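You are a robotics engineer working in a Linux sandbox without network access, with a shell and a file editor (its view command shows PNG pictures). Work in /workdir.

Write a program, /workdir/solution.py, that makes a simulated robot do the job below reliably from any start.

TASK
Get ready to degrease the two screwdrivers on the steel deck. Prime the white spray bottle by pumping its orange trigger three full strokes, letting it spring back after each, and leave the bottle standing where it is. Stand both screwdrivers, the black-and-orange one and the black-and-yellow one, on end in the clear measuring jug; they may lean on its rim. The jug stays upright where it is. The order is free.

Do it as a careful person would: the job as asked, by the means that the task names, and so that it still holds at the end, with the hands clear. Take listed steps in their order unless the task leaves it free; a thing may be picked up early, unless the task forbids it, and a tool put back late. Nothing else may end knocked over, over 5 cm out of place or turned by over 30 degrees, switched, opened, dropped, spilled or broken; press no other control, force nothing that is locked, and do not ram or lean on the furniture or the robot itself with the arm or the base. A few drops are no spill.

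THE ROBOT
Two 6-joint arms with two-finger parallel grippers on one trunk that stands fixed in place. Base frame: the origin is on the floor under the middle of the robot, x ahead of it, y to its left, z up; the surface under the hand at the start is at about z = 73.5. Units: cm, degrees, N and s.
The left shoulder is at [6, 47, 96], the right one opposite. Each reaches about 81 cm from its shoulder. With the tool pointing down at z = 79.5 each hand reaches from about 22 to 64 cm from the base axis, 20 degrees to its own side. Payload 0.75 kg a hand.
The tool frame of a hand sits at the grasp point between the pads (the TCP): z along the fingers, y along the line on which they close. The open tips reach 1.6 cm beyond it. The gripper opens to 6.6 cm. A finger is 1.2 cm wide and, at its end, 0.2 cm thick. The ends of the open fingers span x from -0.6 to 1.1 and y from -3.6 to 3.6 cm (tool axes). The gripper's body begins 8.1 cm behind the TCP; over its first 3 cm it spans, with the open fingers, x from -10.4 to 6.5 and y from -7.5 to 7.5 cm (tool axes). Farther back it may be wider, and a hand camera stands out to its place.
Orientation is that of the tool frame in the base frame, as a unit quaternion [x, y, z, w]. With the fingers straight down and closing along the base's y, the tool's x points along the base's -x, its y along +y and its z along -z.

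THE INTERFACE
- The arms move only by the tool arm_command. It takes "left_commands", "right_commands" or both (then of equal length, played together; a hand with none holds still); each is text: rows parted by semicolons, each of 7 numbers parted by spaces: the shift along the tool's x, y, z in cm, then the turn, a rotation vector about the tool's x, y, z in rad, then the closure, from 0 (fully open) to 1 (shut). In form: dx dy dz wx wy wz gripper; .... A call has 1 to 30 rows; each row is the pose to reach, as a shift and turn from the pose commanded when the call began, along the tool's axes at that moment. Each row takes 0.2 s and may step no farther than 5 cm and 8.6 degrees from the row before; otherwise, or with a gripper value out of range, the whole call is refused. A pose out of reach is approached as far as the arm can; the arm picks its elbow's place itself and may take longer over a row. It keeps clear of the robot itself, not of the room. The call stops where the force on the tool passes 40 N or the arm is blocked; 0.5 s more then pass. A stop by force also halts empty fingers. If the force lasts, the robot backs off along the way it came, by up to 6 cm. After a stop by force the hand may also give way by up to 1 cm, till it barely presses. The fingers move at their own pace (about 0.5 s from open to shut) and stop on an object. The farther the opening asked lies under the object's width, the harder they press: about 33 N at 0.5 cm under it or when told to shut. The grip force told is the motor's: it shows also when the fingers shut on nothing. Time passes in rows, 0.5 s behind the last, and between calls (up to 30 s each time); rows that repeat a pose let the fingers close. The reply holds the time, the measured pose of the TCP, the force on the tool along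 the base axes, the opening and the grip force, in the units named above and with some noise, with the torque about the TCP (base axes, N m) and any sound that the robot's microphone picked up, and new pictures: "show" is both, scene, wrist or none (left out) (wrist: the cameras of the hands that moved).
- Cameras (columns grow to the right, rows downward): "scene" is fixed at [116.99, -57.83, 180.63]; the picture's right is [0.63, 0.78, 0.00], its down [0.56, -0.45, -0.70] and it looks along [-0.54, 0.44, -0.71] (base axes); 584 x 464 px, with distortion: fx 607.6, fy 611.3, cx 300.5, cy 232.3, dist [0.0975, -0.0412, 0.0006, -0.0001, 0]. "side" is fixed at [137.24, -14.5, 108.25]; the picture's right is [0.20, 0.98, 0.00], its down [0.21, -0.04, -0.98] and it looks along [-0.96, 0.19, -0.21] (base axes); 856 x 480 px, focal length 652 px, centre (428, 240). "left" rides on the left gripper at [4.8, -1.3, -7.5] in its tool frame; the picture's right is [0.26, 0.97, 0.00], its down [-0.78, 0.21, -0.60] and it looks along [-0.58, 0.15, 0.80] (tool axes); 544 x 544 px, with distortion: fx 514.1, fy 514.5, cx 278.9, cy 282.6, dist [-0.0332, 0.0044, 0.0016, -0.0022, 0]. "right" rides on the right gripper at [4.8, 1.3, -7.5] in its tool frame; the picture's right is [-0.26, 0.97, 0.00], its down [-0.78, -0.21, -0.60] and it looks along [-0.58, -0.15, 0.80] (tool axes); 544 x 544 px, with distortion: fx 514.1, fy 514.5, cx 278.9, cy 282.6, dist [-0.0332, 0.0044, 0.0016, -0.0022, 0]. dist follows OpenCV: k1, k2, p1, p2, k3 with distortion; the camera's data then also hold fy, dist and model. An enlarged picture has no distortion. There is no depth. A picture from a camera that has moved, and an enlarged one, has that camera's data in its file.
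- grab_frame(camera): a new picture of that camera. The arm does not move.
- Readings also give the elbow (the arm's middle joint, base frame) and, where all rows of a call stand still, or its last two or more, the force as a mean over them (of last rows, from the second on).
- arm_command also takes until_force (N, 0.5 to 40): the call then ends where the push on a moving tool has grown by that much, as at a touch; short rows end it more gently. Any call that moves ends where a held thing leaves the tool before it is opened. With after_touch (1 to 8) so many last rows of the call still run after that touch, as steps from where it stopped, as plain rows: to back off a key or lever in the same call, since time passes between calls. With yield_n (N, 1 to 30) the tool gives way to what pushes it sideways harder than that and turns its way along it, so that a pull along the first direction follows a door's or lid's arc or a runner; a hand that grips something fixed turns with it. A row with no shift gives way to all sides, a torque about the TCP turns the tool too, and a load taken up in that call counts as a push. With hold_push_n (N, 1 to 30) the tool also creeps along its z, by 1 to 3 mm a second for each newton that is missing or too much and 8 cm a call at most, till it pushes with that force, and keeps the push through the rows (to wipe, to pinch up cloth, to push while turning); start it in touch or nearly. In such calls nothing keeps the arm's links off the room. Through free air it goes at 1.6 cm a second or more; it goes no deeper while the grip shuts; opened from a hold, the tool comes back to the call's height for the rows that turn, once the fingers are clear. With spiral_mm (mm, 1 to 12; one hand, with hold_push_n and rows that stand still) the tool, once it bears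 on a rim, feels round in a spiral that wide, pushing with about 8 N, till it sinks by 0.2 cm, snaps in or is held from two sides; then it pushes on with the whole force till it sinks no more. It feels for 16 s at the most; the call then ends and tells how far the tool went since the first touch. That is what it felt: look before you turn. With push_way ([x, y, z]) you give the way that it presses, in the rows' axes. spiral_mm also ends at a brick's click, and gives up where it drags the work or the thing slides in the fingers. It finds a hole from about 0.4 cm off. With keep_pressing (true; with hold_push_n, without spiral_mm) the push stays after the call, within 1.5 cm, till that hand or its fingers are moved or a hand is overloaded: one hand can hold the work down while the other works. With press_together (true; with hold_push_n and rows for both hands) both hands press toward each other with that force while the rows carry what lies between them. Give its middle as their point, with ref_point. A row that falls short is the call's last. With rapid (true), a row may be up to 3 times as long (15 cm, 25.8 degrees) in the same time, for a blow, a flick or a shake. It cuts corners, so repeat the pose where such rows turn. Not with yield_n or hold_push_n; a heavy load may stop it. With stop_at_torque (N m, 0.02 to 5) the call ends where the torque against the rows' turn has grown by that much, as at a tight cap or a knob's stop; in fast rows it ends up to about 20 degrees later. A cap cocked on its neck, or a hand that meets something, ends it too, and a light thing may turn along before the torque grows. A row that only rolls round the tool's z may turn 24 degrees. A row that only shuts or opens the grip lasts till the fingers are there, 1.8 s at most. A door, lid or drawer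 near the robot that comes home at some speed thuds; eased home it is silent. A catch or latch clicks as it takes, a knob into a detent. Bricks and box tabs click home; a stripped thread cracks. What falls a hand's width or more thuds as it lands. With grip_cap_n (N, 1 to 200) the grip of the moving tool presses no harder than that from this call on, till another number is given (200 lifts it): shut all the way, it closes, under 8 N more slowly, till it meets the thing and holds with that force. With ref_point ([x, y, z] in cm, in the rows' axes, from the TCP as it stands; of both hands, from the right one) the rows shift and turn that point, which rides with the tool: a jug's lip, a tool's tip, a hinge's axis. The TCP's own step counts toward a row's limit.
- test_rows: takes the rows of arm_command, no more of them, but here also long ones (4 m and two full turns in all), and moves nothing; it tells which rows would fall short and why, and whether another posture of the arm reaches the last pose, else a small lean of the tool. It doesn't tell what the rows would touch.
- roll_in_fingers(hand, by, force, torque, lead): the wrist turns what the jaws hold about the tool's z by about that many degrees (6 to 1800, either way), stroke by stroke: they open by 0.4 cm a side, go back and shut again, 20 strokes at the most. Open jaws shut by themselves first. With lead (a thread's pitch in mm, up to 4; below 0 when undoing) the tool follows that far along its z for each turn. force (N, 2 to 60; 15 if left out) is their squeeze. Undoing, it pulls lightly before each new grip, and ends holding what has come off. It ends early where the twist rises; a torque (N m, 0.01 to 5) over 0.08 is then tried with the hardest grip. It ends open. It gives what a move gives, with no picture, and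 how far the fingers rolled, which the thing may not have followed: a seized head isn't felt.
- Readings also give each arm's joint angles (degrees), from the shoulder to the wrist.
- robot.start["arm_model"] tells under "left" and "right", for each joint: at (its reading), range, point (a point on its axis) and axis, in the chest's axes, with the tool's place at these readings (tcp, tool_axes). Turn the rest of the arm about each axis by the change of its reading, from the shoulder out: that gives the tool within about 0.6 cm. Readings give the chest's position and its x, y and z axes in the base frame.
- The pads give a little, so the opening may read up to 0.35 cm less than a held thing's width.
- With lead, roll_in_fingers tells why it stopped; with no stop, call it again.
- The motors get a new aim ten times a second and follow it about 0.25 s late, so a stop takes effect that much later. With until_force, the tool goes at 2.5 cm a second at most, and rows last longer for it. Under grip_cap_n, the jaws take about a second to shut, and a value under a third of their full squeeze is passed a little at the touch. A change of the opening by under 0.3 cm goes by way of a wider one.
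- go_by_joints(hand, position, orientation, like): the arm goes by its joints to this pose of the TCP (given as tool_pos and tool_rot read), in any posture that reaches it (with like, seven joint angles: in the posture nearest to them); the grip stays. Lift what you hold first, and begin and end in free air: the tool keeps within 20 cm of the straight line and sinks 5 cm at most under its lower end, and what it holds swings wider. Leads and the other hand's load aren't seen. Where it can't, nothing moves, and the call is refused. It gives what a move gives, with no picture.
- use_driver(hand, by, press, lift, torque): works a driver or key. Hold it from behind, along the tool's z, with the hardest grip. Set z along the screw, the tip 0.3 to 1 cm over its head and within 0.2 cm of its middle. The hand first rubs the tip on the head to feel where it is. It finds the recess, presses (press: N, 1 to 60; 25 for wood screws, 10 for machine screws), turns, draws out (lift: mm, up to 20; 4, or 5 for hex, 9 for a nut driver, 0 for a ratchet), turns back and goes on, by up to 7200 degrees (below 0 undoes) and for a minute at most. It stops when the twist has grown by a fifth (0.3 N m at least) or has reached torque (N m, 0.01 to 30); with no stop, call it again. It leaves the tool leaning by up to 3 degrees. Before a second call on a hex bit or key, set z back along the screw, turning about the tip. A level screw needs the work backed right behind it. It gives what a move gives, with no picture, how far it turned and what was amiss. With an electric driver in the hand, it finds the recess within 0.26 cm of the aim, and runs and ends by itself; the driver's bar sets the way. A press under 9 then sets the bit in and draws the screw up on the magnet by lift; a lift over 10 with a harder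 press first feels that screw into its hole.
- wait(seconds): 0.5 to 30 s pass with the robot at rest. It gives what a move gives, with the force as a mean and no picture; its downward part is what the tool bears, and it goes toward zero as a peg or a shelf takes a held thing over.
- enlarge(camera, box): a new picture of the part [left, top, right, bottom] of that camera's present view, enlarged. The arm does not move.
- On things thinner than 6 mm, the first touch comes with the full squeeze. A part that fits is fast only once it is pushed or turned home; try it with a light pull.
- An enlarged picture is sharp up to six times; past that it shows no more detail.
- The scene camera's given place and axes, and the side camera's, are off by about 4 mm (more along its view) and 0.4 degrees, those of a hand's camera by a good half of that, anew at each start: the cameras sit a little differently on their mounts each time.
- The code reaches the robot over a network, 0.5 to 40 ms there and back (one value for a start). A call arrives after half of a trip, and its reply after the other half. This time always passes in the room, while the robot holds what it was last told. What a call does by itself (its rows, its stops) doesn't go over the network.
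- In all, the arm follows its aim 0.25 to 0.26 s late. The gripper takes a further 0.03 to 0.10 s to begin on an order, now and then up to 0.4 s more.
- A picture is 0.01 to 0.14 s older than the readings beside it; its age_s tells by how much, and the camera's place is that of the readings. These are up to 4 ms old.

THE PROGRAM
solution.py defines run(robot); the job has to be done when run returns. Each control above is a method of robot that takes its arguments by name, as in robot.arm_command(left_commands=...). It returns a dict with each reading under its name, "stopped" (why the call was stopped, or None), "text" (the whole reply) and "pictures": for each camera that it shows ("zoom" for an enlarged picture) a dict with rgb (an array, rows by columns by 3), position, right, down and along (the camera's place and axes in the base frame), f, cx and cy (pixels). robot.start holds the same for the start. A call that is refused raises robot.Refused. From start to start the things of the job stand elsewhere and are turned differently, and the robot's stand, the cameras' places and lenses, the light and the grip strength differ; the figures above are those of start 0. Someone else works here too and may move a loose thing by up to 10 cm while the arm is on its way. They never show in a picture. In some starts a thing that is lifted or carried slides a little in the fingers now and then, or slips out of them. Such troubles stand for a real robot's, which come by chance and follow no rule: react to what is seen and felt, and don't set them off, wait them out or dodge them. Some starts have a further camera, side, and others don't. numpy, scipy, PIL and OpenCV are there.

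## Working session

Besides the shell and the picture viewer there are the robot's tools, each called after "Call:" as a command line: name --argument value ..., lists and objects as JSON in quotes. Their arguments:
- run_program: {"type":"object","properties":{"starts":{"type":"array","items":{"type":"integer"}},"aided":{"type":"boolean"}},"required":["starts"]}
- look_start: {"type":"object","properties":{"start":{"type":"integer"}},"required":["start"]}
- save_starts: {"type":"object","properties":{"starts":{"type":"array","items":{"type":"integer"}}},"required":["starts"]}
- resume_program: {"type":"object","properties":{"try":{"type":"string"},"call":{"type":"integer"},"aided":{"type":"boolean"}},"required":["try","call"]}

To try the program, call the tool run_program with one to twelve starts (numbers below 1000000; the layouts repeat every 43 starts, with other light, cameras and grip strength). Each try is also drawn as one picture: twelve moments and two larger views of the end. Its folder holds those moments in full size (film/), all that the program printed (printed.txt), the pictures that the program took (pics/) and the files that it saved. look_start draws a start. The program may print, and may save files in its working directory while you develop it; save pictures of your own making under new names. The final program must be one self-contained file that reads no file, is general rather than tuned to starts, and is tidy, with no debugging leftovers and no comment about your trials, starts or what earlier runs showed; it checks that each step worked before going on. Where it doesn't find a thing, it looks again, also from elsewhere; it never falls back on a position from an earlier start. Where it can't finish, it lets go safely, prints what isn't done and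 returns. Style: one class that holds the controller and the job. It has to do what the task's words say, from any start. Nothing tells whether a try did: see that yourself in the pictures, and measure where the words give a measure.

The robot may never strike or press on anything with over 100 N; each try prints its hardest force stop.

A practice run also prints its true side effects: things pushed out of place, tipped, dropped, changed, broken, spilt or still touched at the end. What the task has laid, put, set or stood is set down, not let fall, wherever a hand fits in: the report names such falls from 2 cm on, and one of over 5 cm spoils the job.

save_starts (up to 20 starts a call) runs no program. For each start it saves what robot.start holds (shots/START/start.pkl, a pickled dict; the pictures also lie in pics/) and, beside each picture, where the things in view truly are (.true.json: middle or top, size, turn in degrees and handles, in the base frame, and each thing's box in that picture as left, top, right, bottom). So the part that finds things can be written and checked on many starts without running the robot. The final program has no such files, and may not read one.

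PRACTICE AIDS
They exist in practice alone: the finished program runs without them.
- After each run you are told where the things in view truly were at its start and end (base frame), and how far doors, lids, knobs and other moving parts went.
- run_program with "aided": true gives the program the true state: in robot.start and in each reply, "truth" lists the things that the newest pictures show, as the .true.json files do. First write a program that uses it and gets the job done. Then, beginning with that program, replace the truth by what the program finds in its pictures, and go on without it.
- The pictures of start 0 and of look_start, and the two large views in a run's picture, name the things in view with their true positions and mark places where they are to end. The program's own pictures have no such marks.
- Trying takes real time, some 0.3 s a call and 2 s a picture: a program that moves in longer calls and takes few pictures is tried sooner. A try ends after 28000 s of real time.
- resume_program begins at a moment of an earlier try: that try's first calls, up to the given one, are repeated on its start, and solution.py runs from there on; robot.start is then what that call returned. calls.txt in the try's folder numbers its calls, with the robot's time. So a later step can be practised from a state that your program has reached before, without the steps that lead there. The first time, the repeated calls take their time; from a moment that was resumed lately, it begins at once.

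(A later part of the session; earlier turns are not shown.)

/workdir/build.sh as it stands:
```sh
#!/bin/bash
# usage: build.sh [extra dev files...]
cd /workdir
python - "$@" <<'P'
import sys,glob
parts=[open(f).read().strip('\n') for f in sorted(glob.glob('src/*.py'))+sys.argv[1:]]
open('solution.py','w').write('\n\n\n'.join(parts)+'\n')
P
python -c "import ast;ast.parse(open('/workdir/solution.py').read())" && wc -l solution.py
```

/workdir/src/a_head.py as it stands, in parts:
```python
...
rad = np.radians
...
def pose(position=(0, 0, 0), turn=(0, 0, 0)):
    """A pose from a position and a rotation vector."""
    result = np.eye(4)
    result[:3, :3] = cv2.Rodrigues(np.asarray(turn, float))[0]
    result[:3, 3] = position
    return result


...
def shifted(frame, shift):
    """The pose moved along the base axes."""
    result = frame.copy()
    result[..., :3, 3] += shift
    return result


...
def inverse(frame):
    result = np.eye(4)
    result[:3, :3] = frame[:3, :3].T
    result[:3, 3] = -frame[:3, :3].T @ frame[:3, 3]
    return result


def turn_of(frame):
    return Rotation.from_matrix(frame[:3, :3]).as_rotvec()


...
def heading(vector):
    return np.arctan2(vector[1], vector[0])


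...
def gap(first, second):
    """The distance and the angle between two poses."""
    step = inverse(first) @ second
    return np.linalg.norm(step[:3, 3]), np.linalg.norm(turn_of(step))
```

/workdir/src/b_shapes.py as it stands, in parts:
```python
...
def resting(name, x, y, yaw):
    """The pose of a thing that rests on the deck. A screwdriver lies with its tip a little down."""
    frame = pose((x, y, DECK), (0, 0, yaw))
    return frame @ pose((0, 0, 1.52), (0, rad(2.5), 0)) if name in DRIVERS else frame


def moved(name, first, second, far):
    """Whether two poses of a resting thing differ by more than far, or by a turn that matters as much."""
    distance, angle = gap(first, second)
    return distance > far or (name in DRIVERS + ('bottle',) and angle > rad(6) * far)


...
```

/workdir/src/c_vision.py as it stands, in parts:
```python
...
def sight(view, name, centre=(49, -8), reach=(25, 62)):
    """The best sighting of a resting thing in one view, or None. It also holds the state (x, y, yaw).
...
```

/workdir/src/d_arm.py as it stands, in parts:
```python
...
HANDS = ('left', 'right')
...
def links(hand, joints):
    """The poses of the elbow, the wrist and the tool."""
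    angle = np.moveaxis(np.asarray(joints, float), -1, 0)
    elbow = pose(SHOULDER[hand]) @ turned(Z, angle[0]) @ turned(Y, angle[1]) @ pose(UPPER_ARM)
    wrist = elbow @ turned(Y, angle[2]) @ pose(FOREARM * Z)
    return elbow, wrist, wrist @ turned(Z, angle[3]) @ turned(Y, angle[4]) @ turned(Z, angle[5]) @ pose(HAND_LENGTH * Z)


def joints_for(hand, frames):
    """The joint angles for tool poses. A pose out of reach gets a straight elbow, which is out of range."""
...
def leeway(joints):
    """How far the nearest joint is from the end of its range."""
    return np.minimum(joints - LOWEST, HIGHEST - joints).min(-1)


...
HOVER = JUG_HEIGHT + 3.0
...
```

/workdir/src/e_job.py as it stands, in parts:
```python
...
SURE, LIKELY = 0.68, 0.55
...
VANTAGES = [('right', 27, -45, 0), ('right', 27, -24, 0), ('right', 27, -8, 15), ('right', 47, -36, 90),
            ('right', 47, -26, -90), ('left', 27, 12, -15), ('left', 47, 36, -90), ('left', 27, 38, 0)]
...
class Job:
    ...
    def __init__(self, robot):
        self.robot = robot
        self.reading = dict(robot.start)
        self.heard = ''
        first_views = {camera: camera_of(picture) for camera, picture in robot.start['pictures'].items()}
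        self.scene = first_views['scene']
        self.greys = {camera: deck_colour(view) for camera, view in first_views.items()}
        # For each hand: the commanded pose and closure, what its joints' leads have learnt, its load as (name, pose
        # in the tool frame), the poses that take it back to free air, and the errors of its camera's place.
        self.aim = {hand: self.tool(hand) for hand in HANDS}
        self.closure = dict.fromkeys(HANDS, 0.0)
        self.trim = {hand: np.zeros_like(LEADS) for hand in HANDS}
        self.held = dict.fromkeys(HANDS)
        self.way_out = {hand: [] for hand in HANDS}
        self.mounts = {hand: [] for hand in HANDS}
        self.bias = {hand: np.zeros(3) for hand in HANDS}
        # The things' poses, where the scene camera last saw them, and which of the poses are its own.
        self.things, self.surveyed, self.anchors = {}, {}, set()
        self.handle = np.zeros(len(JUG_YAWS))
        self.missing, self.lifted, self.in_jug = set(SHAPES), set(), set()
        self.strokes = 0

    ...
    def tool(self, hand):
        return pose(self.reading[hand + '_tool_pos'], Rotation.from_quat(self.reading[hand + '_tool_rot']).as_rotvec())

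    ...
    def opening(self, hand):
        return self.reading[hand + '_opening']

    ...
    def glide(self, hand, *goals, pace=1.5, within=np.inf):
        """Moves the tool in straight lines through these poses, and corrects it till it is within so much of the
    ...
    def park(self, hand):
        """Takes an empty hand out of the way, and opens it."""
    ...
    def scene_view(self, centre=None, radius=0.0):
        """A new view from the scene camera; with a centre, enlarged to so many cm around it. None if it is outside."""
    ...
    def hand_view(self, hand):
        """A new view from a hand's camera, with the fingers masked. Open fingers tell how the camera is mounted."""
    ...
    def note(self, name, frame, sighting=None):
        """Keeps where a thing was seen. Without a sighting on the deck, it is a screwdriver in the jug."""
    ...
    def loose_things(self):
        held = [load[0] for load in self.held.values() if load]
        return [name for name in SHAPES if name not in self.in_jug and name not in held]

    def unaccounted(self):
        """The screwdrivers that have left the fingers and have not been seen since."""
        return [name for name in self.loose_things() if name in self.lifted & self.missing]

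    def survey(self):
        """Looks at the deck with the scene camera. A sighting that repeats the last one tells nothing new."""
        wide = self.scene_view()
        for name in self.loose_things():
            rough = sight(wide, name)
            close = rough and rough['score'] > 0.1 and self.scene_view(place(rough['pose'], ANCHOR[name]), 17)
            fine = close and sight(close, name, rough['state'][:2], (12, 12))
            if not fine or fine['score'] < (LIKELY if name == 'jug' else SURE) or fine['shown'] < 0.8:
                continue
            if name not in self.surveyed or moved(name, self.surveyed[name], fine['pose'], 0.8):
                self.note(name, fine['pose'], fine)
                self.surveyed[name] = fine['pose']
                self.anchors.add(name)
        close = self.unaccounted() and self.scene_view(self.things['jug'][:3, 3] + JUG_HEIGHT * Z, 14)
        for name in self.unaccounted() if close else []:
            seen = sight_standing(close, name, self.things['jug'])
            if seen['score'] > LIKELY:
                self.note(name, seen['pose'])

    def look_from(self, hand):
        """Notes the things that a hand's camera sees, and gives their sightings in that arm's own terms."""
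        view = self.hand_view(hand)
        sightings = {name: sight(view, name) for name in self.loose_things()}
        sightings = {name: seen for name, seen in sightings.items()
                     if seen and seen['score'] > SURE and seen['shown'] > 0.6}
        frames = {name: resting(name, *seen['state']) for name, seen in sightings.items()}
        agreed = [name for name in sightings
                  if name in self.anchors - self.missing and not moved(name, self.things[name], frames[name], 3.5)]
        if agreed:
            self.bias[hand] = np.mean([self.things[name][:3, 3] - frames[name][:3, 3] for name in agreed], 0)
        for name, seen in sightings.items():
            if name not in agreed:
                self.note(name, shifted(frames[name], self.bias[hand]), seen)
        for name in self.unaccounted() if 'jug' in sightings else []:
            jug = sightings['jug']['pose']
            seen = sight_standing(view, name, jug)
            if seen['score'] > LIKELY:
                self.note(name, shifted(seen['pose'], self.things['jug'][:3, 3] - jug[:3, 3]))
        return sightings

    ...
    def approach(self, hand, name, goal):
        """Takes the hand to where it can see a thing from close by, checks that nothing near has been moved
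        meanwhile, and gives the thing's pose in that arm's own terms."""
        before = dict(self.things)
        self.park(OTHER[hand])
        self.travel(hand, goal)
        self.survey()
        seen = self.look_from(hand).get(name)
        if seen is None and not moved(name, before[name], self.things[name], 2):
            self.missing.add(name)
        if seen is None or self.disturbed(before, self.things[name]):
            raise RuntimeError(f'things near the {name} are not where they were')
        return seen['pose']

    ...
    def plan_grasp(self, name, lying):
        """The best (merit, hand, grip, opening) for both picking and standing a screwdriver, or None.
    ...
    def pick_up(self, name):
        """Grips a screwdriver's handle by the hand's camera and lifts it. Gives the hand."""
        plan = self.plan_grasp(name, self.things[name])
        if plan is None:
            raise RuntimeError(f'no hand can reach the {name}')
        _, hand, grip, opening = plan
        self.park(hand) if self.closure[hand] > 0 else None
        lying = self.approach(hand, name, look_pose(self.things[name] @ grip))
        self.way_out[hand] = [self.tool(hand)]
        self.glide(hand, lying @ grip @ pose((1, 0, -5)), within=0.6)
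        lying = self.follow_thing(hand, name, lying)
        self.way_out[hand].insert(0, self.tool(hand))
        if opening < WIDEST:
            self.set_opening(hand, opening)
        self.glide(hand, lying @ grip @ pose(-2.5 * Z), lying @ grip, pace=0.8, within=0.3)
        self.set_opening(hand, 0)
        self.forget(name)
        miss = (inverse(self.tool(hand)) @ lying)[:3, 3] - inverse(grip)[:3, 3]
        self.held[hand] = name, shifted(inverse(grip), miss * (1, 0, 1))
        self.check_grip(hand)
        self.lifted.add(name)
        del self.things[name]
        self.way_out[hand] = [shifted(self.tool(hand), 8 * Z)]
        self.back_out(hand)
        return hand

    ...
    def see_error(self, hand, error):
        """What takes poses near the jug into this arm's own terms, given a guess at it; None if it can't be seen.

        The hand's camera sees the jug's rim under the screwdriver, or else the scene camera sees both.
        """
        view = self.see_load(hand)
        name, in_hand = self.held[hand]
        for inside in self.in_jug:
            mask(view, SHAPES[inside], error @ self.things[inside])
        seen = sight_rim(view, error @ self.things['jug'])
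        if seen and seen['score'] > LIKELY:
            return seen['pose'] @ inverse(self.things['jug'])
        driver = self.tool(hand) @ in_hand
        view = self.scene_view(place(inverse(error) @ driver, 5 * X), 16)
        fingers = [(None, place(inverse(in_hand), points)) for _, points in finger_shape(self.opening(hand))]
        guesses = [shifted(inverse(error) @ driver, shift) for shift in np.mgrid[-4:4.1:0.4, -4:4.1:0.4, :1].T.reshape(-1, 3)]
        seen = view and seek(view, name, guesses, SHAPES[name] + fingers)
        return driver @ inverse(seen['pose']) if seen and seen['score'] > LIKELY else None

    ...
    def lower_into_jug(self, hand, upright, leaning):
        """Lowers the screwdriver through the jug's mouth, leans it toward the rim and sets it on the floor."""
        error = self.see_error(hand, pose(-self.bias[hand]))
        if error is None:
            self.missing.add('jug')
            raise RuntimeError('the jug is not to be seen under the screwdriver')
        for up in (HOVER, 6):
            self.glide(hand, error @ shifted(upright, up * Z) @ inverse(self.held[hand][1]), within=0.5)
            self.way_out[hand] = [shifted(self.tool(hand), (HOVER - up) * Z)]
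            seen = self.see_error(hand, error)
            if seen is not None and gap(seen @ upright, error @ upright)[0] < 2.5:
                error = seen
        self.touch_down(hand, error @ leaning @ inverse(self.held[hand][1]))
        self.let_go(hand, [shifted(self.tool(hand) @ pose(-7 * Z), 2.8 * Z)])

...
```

```bash
cd /workdir && python - <<'E'
p='src/e_job.py'; s=open(p).read()
def rep(a,b):
    global s
    assert s.count(a)==1,(s.count(a),a)
    s=s.replace(a,b)
rep("        self.park(hand) if self.closure[hand] > 0 else None\n","")
rep('''        # The things' poses, where the scene camera last saw them, and which of the poses are its own.
        self.things, self.surveyed, self.anchors = {}, {}, set()
''','''        # The things' poses, where the scene camera last saw them, which of the poses are its own, and which things
        # its last picture showed.
        self.things, self.surveyed, self.anchors, self.in_view = {}, {}, set(), set()
''')
rep('''        wide = self.scene_view()
        for name''','''        wide, self.in_view = self.scene_view(), set()
        for name''')
rep('''                continue
            if name not in self.surveyed''','''                continue
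            self.in_view.add(name)
            if name not in self.surveyed''')
old=s[s.index("    def look_from("):s.index("        for name in self.unaccounted() if 'jug' in sightings")]
rep(old,'''    def look_from(self, hand, target=None):
        """Notes the things that a hand's camera sees, and gives their sightings in that arm's own terms.

        It overrules the scene camera about its target, and about things that the scene camera doesn't see now.
        """
        view = self.hand_view(hand)
        sightings = {name: sight(view, name) for name in self.loose_things()}
        sightings = {name: seen for name, seen in sightings.items()
                     if seen and seen['score'] > SURE and seen['shown'] > 0.6}
        frames = {name: resting(name, *seen['state']) for name, seen in sightings.items()}
        ranges = {name: gap(frame, self.tool(hand))[0] for name, frame in frames.items()}
        anchors = self.anchors - self.missing
        agreed = [name for name in sorted(ranges, key=ranges.get)
                  if name in anchors and not moved(name, self.things[name], frames[name], 3 + 0.06 * ranges[name])]
        if agreed:
            self.bias[hand] = self.things[agreed[0]][:3, 3] - frames[agreed[0]][:3, 3]
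        for name, seen in sightings.items():
            if name not in agreed and (name == target or name not in anchors & self.in_view):
                self.note(name, shifted(frames[name], self.bias[hand]), seen)
                if name != target and name in anchors:
                    del self.surveyed[name]
''')
rep("seen = self.look_from(hand).get(name)","seen = self.look_from(hand, name).get(name)")
old=s[s.index("        error = self.see_error(hand, pose(-self.bias[hand]))"):s.index("        self.touch_down(hand, error @ leaning")]
rep(old,'''        error = np.eye(4)
        for _ in range(4):
            guess, error = error, self.see_error(hand, error)
            if error is None:
                self.missing.add('jug')
                raise RuntimeError('the jug is not to be seen under the screwdriver')
            self.glide(hand, error @ shifted(upright, HOVER * Z) @ inverse(self.held[hand][1]), within=0.5)
            if gap(guess @ upright, error @ upright)[0] < 1:
                break
        self.way_out[hand] = [self.tool(hand)]
        self.glide(hand, error @ shifted(upright, 6 * Z) @ inverse(self.held[hand][1]), within=0.5)
        seen = self.see_error(hand, error)
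        if seen is not None:
            if gap(seen @ upright, error @ upright)[0] > 2.5:
                raise RuntimeError('the jug is not where it was')
            error = seen
''')
rep('''        guesses = [shifted(inverse(error) @ driver, shift) for shift in np.mgrid[-4:4.1:0.4, -4:4.1:0.4, :1].T.reshape(-1, 3)]
''','''        shifts = np.mgrid[-4:4.1:0.4, -4:4.1:0.4, :1].T.reshape(-1, 3)
        guesses = [shifted(inverse(error) @ driver, shift) for shift in shifts]
''')
open(p,'w').write(s)
E
cat > dev/tail.py <<'E'


# ================================================================ practice harness
import pickle, traceback, time
np.set_printoptions(precision=2, suppress=True, linewidth=200)
LOG = []
TRACE = open('trace.txt', 'w')
_print = print
def say(*a): _print(*a, file=TRACE, flush=True)
def print(*a): _print(*a); say(*a)
def _strip(reply):
    r = {k: v for k, v in reply.items() if k != 'pictures'}
    r['pictures'] = {c: dict({k: v for k, v in p.items() if k != 'rgb'}, png=cv2.imencode('.png', np.asarray(p['rgb'])[..., ::-1])[1].tobytes())
                     for c, p in (reply.get('pictures') or {}).items()}
    return r
DEPTH = [0]
def _wrap_fn(name, thing_of):
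    inner = globals()[name]
    def outer(view, *a, **k):
        DEPTH[0] += 1
        try: r = inner(view, *a, **k)
        finally: DEPTH[0] -= 1
        if DEPTH[0] == 0:
            thing = thing_of(a)
            LOG.append((name, thing, r and {k: v for k, v in r.items()}, view['pose'], ()))
            if r and (name != 'sight' or r['score'] > 0.4):
                say('   ', name, thing, 'score %.2f shown %.2f' % (r['score'], r['shown']), r['pose'][:3, 3], 'yaw %.0f' % np.degrees(heading(r['pose'][:3, 0])), r['numbers'][:3], np.degrees(r['numbers'][3:]) if name != 'sight' else '')
        return r
    globals()[name] = outer
for _n in ('sight', 'track', 'seek', 'sight_standing', 'match'): _wrap_fn(_n, lambda a: a[0])
_wrap_fn('sight_rim', lambda a: 'jug')
class Dev(Job):
    n = 0
    told = {}
    def call(self, control, **arguments):
        reply = super().call(control, **arguments)
        self.n += 1
        LOG.append(('call', control, arguments, _strip(reply), self.n))
        if control != 'arm_command': say('#%d' % self.n, control, arguments.get('camera'))
        if reply.get('stopped'): print('#%d STOP' % self.n, reply['stopped'][:110])
        for t in reply.get('truth') or []:
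            if control != 'arm_command':
                line = (t['name'], t.get('centre'), t.get('yaw'), t.get('tilt'), t.get('foot_top_z'), t.get('handles'), t.get('now'))
                if self.told.get(t['name']) != line: say('      truth', *[x for x in line if x is not None])
                self.told[t['name']] = line
        if reply.get('heard'): say('HEARD', reply['heard'])
        return reply
    def follow(self, hand, path, closures=None, learn=False, **options):
        try:
            return super().follow(hand, path, closures, learn, **options)
        finally:
            goal = links(hand, path[-1])[2]; tool = self.tool(hand)
            say('#%d t%.0f' % (self.n, self.reading['time_s']), hand[0], len(path), tool[:3, 3], 'miss', tool[:3, 3] - goal[:3, 3], 'o', self.opening(hand), self.reading[hand + '_gripper_force'], 'F', self.reading[hand + '_wrist_force'])
    def see_load(self, hand):
        before = self.held[hand][1]; r = super().see_load(hand); d = inverse(before) @ self.held[hand][1]
        say('    load', self.held[hand][1][:3, 3], 'change', d[:3, 3], np.degrees(turn_of(d)))
        if np.linalg.norm(d[:3, 3]) > 0.7 or np.linalg.norm(turn_of(d)[1:]) > 0.15: print('#%d slid' % self.n, d[:3, 3].round(1), np.degrees(turn_of(d)).round())
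        return r
    def see_error(self, hand, error):
        e = super().see_error(hand, error)
        if e is not None:
            d = inverse(e) @ self.tool(hand) @ self.held[hand][1]
            say('    error', e[:3, :3] @ self.things['jug'][:3, 3] + e[:3, 3] - self.things['jug'][:3, 3], 'handle-jug', d[:3, 3] - self.things['jug'][:3, 3])
            LOG.append(('error', self.held[hand][0], dict(rel=d[:3, 3] - self.things['jug'][:3, 3], axis=d[:3, 0]), None, ()))
        return e
    def pick_up(self, name):
        m, h, g, o = self.plan_grasp(name, self.things[name]) or (0, '-', np.eye(4), 0)
        print('#%d pick' % self.n, name[:6], h, 'm %.1f way %d tilt %d roll %d g %.1f o %.1f' % (m, np.sign(g[0,0]), np.degrees(np.arcsin(g[0,2])), np.degrees(np.arcsin(g[1,2])), g[0,3], o))
        return super().pick_up(name)
    def touch_down(self, hand, goal):
        super().touch_down(hand, goal)
        say('    touched at', self.tool(hand)[2, 3] - goal[2, 3])
        if self.robot.start.get('truth'): self.scene_view()
    def attempt(self, step, *arguments):
        say('STEP', step.__name__, [a for a in arguments if isinstance(a, str)])
        ok = super().attempt(step, *arguments)
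        if not ok: print('  (at #%d in %s)' % (self.n, step.__name__))
        return ok
    def search(self, names):
        n = self.n; super().search(names)
        if any(e[0] == 'call' and e[4] > n and e[2].get('camera') in HANDS for e in LOG): print('#%d searched' % self.n, [x[:6] for x in names], 'missing', self.missing)
def run(robot):
    job = Dev(robot)
    LOG.append(('call', 'start', {}, _strip(robot.start), 0))
    try:
        MAIN(job)
    except Exception:
        print(traceback.format_exc())
    finally:
        say('mounts', {h: np.array(m).round(2).tolist() for h, m in job.mounts.items()})
        say('leads', {h: np.degrees(m) for h, m in job.trim.items()})
        pickle.dump(LOG, open('log.pkl', 'wb'))
def MAIN(job):
    job.run()
E
./build.sh dev/tail.py && python - <<'E'
import glob
for f in sorted(glob.glob('/workdir/src/*.py')): exec(open(f).read())
for h,x,y,w in VANTAGES:
    q=joints_for(h,pose((x,y,106),rad(w)*Z)@pose(turn=np.pi*Y)); print(h,x,y,w,np.degrees(q).round(),np.degrees(leeway(q)).round())
E
```

```text
1506 solution.py
right 27 -45 0 [  5. -28. 117.  -0.  91.   5.] 35.0
right 27 -24 0 [ 48.  -9. 100.  -0.  89.  48.] 37.0
right 27 -8 15 [62. 17. 67. -0. 96. 47.] 30.0
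right 47 -36 90 [ 15.  13.  73.   0.  94. -75.] 32.0
right 47 -26 -90 [ 27.  21.  61.  -0.  98. 117.] 28.0
left 27 12 -15 [-59.  10.  78.   0.  93. -44.] 33.0
left 47 36 -90 [-15.  13.  73.  -0.  94.  75.] 32.0
left 27 38 0 [-23. -25. 114.   0.  90. -23.] 36.0
```

Call:
run_program --starts '[0,2,5,16]' --aided true

```text
start 0: the program ran to its end; ended at 212 s after 178 calls; force stops 0; side effects: none; picture: runs/011_start0/film.png
truly, at the start (base frame, cm): spray bottle trigger middle [51.5, 12.1, 96.0], turned to -0.0 degrees (shut 0.0, open 20.0); cross screwdriver middle [51.0, -35.5, 75.0], turned -170.0 degrees; flat screwdriver middle [40.9, -13.1, 75.0], turned 97.0 degrees; measuring jug middle [55.4, -5.5, 80.7], turned -16.0 degrees; tape measure middle [41.5, -49.3, 76.8], turned 90.0 degrees
truly, at the end (base frame, cm): spray bottle trigger middle [52.0, 11.2, 96.0], turned to -0.0 degrees (shut 0.0, open 20.0); cross screwdriver middle [51.0, -4.7, 83.7], turned -36.0 degrees; flat screwdriver middle [55.4, -7.6, 84.0], turned 104.0 degrees; tape measure middle [41.5, -49.3, 76.8], turned 90.0 degrees; spray bottle middle [51.8, 14.9, 87.0], turned 93.0 degrees
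truly, parts that move: spray bottle trigger turns from 0 (shut) to 20 (open) degrees: -0 at the start, -0 to 20 on the way, -0 at the end
#58 pick orange right m 30.4 way -1 tilt 0 roll 10 g -1.8 o 6.6
#113 pick yellow right m 32.8 way -1 tilt 15 roll 0 g -2.0 o 6.6
#163 searched ['yellow'] missing set()
#177 searched ['bottle', 'jug', 'orange', 'yellow'] missing set()
Done.

start 2: the program ran to its end; ended at 199 s after 178 calls; force stops 0; side effects: none; picture: runs/011_start2/film.png
truly, at the start (base frame, cm): spray bottle trigger middle [51.5, 12.1, 96.0], turned to -0.0 degrees (shut 0.0, open 20.0); cross screwdriver middle [45.6, -28.7, 75.0], turned 155.0 degrees; flat screwdriver middle [38.3, -10.6, 75.0], turned -91.0 degrees; camera light switch middle [37.6, 76.6, 102.0], turned to 25.0 degrees (shut -25.0, open 25.0); tape measure middle [41.5, -42.9, 76.8], turned 90.0 degrees; measuring jug middle [52.6, -9.1, 80.7], turned -174.0 degrees; block battery middle [79.7, -38.3, 74.4], turned 90.0 degrees; block battery middle [79.8, -41.1, 74.4], turned 90.0 degrees; block battery middle [79.8, -43.9, 74.4], turned 90.0 degrees; block battery middle [79.7, -46.7, 74.4], turned 90.0 degrees; block battery middle [82.0, -31.4, 74.4], turned 84.0 degrees; block battery middle [82.3, -28.6, 74.4], turned 85.0 degrees; block battery middle [82.5, -25.8, 74.4], turned 84.0 degrees; block battery middle [82.9, -23.0, 74.4], turned 84.0 degrees
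truly, at the end (base frame, cm): spray bottle trigger middle [51.4, 11.0, 96.0], turned to -0.0 degrees (shut 0.0, open 20.0); cross screwdriver middle [55.0, -8.6, 83.0], turned -92.0 degrees; flat screwdriver middle [53.5, -12.3, 84.0], turned 118.0 degrees; tape measure middle [41.5, -42.9, 76.8], turned 90.0 degrees; camera light switch middle [37.6, 76.6, 102.0], turned to 25.0 degrees (shut -25.0, open 25.0)
truly, parts that move: spray bottle trigger turns from 0 (shut) to 20 (open) degrees: -0 at the start, -0 to 20 on the way, -0 at the end; camera light switch turns from -25 (shut) to 25 (open) degrees: 25 at the start, 25 to 25 on the way, 25 at the end
#14 searched ['bottle', 'jug', 'orange', 'yellow', 'tape m'] missing set()
#68 pick orange right m 32.5 way -1 tilt 15 roll 0 g -2.0 o 6.6
#124 pick yellow right m 29.9 way -1 tilt 0 roll 10 g -1.8 o 6.6
Done.

start 5: the program ran to its end; ended at 418 s after 356 calls; force stops 0; side effects: none; picture: runs/011_start5/film.png
truly, at the start (base frame, cm): spray bottle trigger middle [51.5, 12.1, 96.0], turned to -0.0 degrees (shut 0.0, open 20.0); cross screwdriver middle [51.8, -28.2, 75.0], turned -168.0 degrees; flat screwdriver middle [34.0, -2.8, 75.0], turned -117.0 degrees; tape measure middle [35.4, -37.0, 76.8], turned 90.0 degrees; measuring jug middle [52.2, -8.5, 80.7], turned -168.0 degrees; block battery middle [79.7, -38.3, 74.4], turned 90.0 degrees; block battery middle [79.8, -41.1, 74.4], turned 90.0 degrees; block battery middle [82.0, -31.4, 74.4], turned 84.0 degrees; block battery middle [79.8, -43.9, 74.4], turned 90.0 degrees; block battery middle [82.3, -28.6, 74.4], turned 85.0 degrees
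truly, at the end (base frame, cm): spray bottle trigger middle [51.0, 11.6, 96.0], turned to -0.0 degrees (shut 0.0, open 20.0); cross screwdriver middle [51.8, -28.2, 75.0], turned -168.0 degrees; flat screwdriver middle [52.5, -6.0, 83.9], turned -53.0 degrees; tape measure middle [35.4, -37.0, 76.8], turned 90.0 degrees; spray bottle middle [51.3, 15.2, 87.0], turned 86.0 degrees
truly, parts that move: spray bottle trigger turns from 0 (shut) to 20 (open) degrees: -0 at the start, -0 to 20 on the way, -0 at the end
driver are not where they were.
  (at #66 in stand)
#77 searched ['orange', 'jug'] missing set()
#77 pick orange right m 30.7 way -1 tilt 0 roll 0 g -1.8 o 6.6
Trouble: things near the orange screwdriver are not where they were.
  (at #85 in stand)
#92 pick orange right m 29.1 way 1 tilt 0 roll 0 g -1.8 o 6.6
Trouble: things near the orange screwdriver are not where they were.
  (at #100 in stand)
#111 searched ['orange', 'jug'] missing set()
#111 pick orange right m 30.6 way -1 tilt 0 roll 0 g -1.8 o 6.6
Trouble: things near the orange screwdriver are not where they were.
  (at #119 in stand)
#126 pick yellow left m 33.0 way -1 tilt 15 roll 0 g -2.0 o 6.6
Trouble: the yellow screwdriver was lost from sight.
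  (at #136 in stand)
#144 pick yellow left m 33.0 way -1 tilt 15 roll 0 g -2.0 o 6.6
Trouble: things near the yellow screwdriver are not where they were.
  (at #152 in stand)
#159 pick yellow left m 30.3 way -1 tilt 15 roll 9 g -2.2 o 6.6
#222 pick orange right m 26.7 way 1 tilt 0 roll 0 g -1.8 o 6.6
Trouble: things near the orange screwdriver are not where they were.
  (at #229 in stand)
#239 searched ['orange', 'jug'] missing set()
#239 pick orange right m 28.2 way -1 tilt 0 roll 0 g -1.8 o 6.6
Trouble: things near the orange screwdriver are not where they were.
  (at #246 in stand)
#252 pick orange right m 26.8 way 1 tilt 0 roll 0 g -1.8 o 6.6
Trouble: things near the orange screwdriver are not where they were.
  (at #259 in stand)
#269 searched ['orange', 'jug'] missing set()
#269 pick orange right m 28.2 way -1 tilt 0 roll 0 g -1.8 o 6.6
Trouble: things near the orange screwdriver are not where they were.
  (at #276 in stand)
#289 pick orange right m 26.4 way 1 tilt 0 roll 0 g -1.8 o 6.6
Trouble: things near the orange screwdriver are not where they were.
  (at #296 in stand)
#306 searched ['orange', 'jug'] missing set()
#306 pick orange right m 26.7 way 1 tilt 0 roll 0 g -1.8 o 6.6
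Trouble: things near the orange screwdriver are not where they were.
  (at #313 in stand)
#323 searched ['orange', 'jug'] missing set()
#323 pick orange right m 27.9 way -1 tilt 0 roll 0 g -1.8 o 6.6
Trouble: things near the orange screwdriver are not where they were.
  (at #330 in stand)
#336 pick orange right m 26.4 way 1 tilt 0 roll 0 g -1.8 o 6.6
Trouble: things near the orange screwdriver are not where they were.
  (at #343 in stand)
#355 searched ['bottle', 'jug', 'orange', 'yellow'] missing set()
Not done: the orange screwdriver is not seen standing in the jug.

start 16: the program ran to its end; ended at 345 s after 277 calls; force stops 0; side effects: none; picture: runs/011_start16/film.png
truly, at the start (base frame, cm): spray bottle trigger middle [51.5, 7.1, 96.0], turned to -0.0 degrees (shut 0.0, open 20.0); cross screwdriver middle [54.2, -46.5, 75.0], turned -43.0 degrees; flat screwdriver middle [31.6, -24.3, 75.0], turned -86.0 degrees; tape measure middle [41.5, -51.7, 76.8], turned 90.0 degrees; measuring jug middle [55.8, -17.3, 80.7], turned 119.0 degrees
truly, at the end (base frame, cm): spray bottle trigger middle [52.1, 6.2, 96.0], turned to -0.0 degrees (shut 0.0, open 20.0); cross screwdriver middle [57.7, -21.8, 83.6], turned 151.0 degrees; flat screwdriver middle [54.0, -20.6, 84.0], turned 25.0 degrees; tape measure middle [41.5, -51.7, 76.8], turned 90.0 degrees
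truly, parts that move: spray bottle trigger turns from 0 (shut) to 20 (open) degrees: -0 at the start, -0 to 20 on the way, -0 at the end
#14 searched ['bottle', 'jug', 'orange', 'yellow', 'tape m'] missing set()
#63 pick orange right m 32.6 way -1 tilt 15 roll 0 g -2.0 o 6.6
#76 STOP stopped in row 11 (right hand): the held thing left the tool; the commanded pose is now the measured one
Trouble: the right arm was stopped: stopped in row 11 (right hand): the held thing left the tool; the commanded pose is now the measured one.
  (at #76 in stand)
Trouble: the orange screwdriver is not in the fingers.
  (at #76 in check_grip)
#85 pick orange right m 32.1 way -1 tilt 27 roll -8 g -2.6 o 6.6
#98 STOP stopped in row 13 (right hand): the held thing left the tool; the commanded pose is now the measured one
Trouble: the right arm was stopped: stopped in row 13 (right hand): the held thing left the tool; the commanded pose is now the measured one.
  (at #98 in stand)
Trouble: the orange screwdriver is not in the fingers.
  (at #98 in check_grip)
#107 pick orange right m 32.6 way -1 tilt 15 roll 0 g -2.0 o 6.6
#172 searched ['orange'] missing {'orange screwdriver'}
Trouble: the orange screwdriver was not found.
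  (at #172 in stand)
#184 searched ['orange', 'jug'] missing set()
#190 pick yellow right m 32.9 way -1 tilt 15 roll 0 g -2.0 o 6.6
Trouble: things near the yellow screwdriver are not where they were.
  (at #197 in stand)
#203 pick yellow right m 32.9 way -1 tilt 15 roll 0 g -2.0 o 6.6
Trouble: the yellow screwdriver was lost from sight.
  (at #213 in stand)
#220 pick yellow right m 32.9 way -1 tilt 15 roll 0 g -2.0 o 6.6
#276 searched ['bottle', 'jug', 'orange', 'yellow'] missing set()
Done.
```

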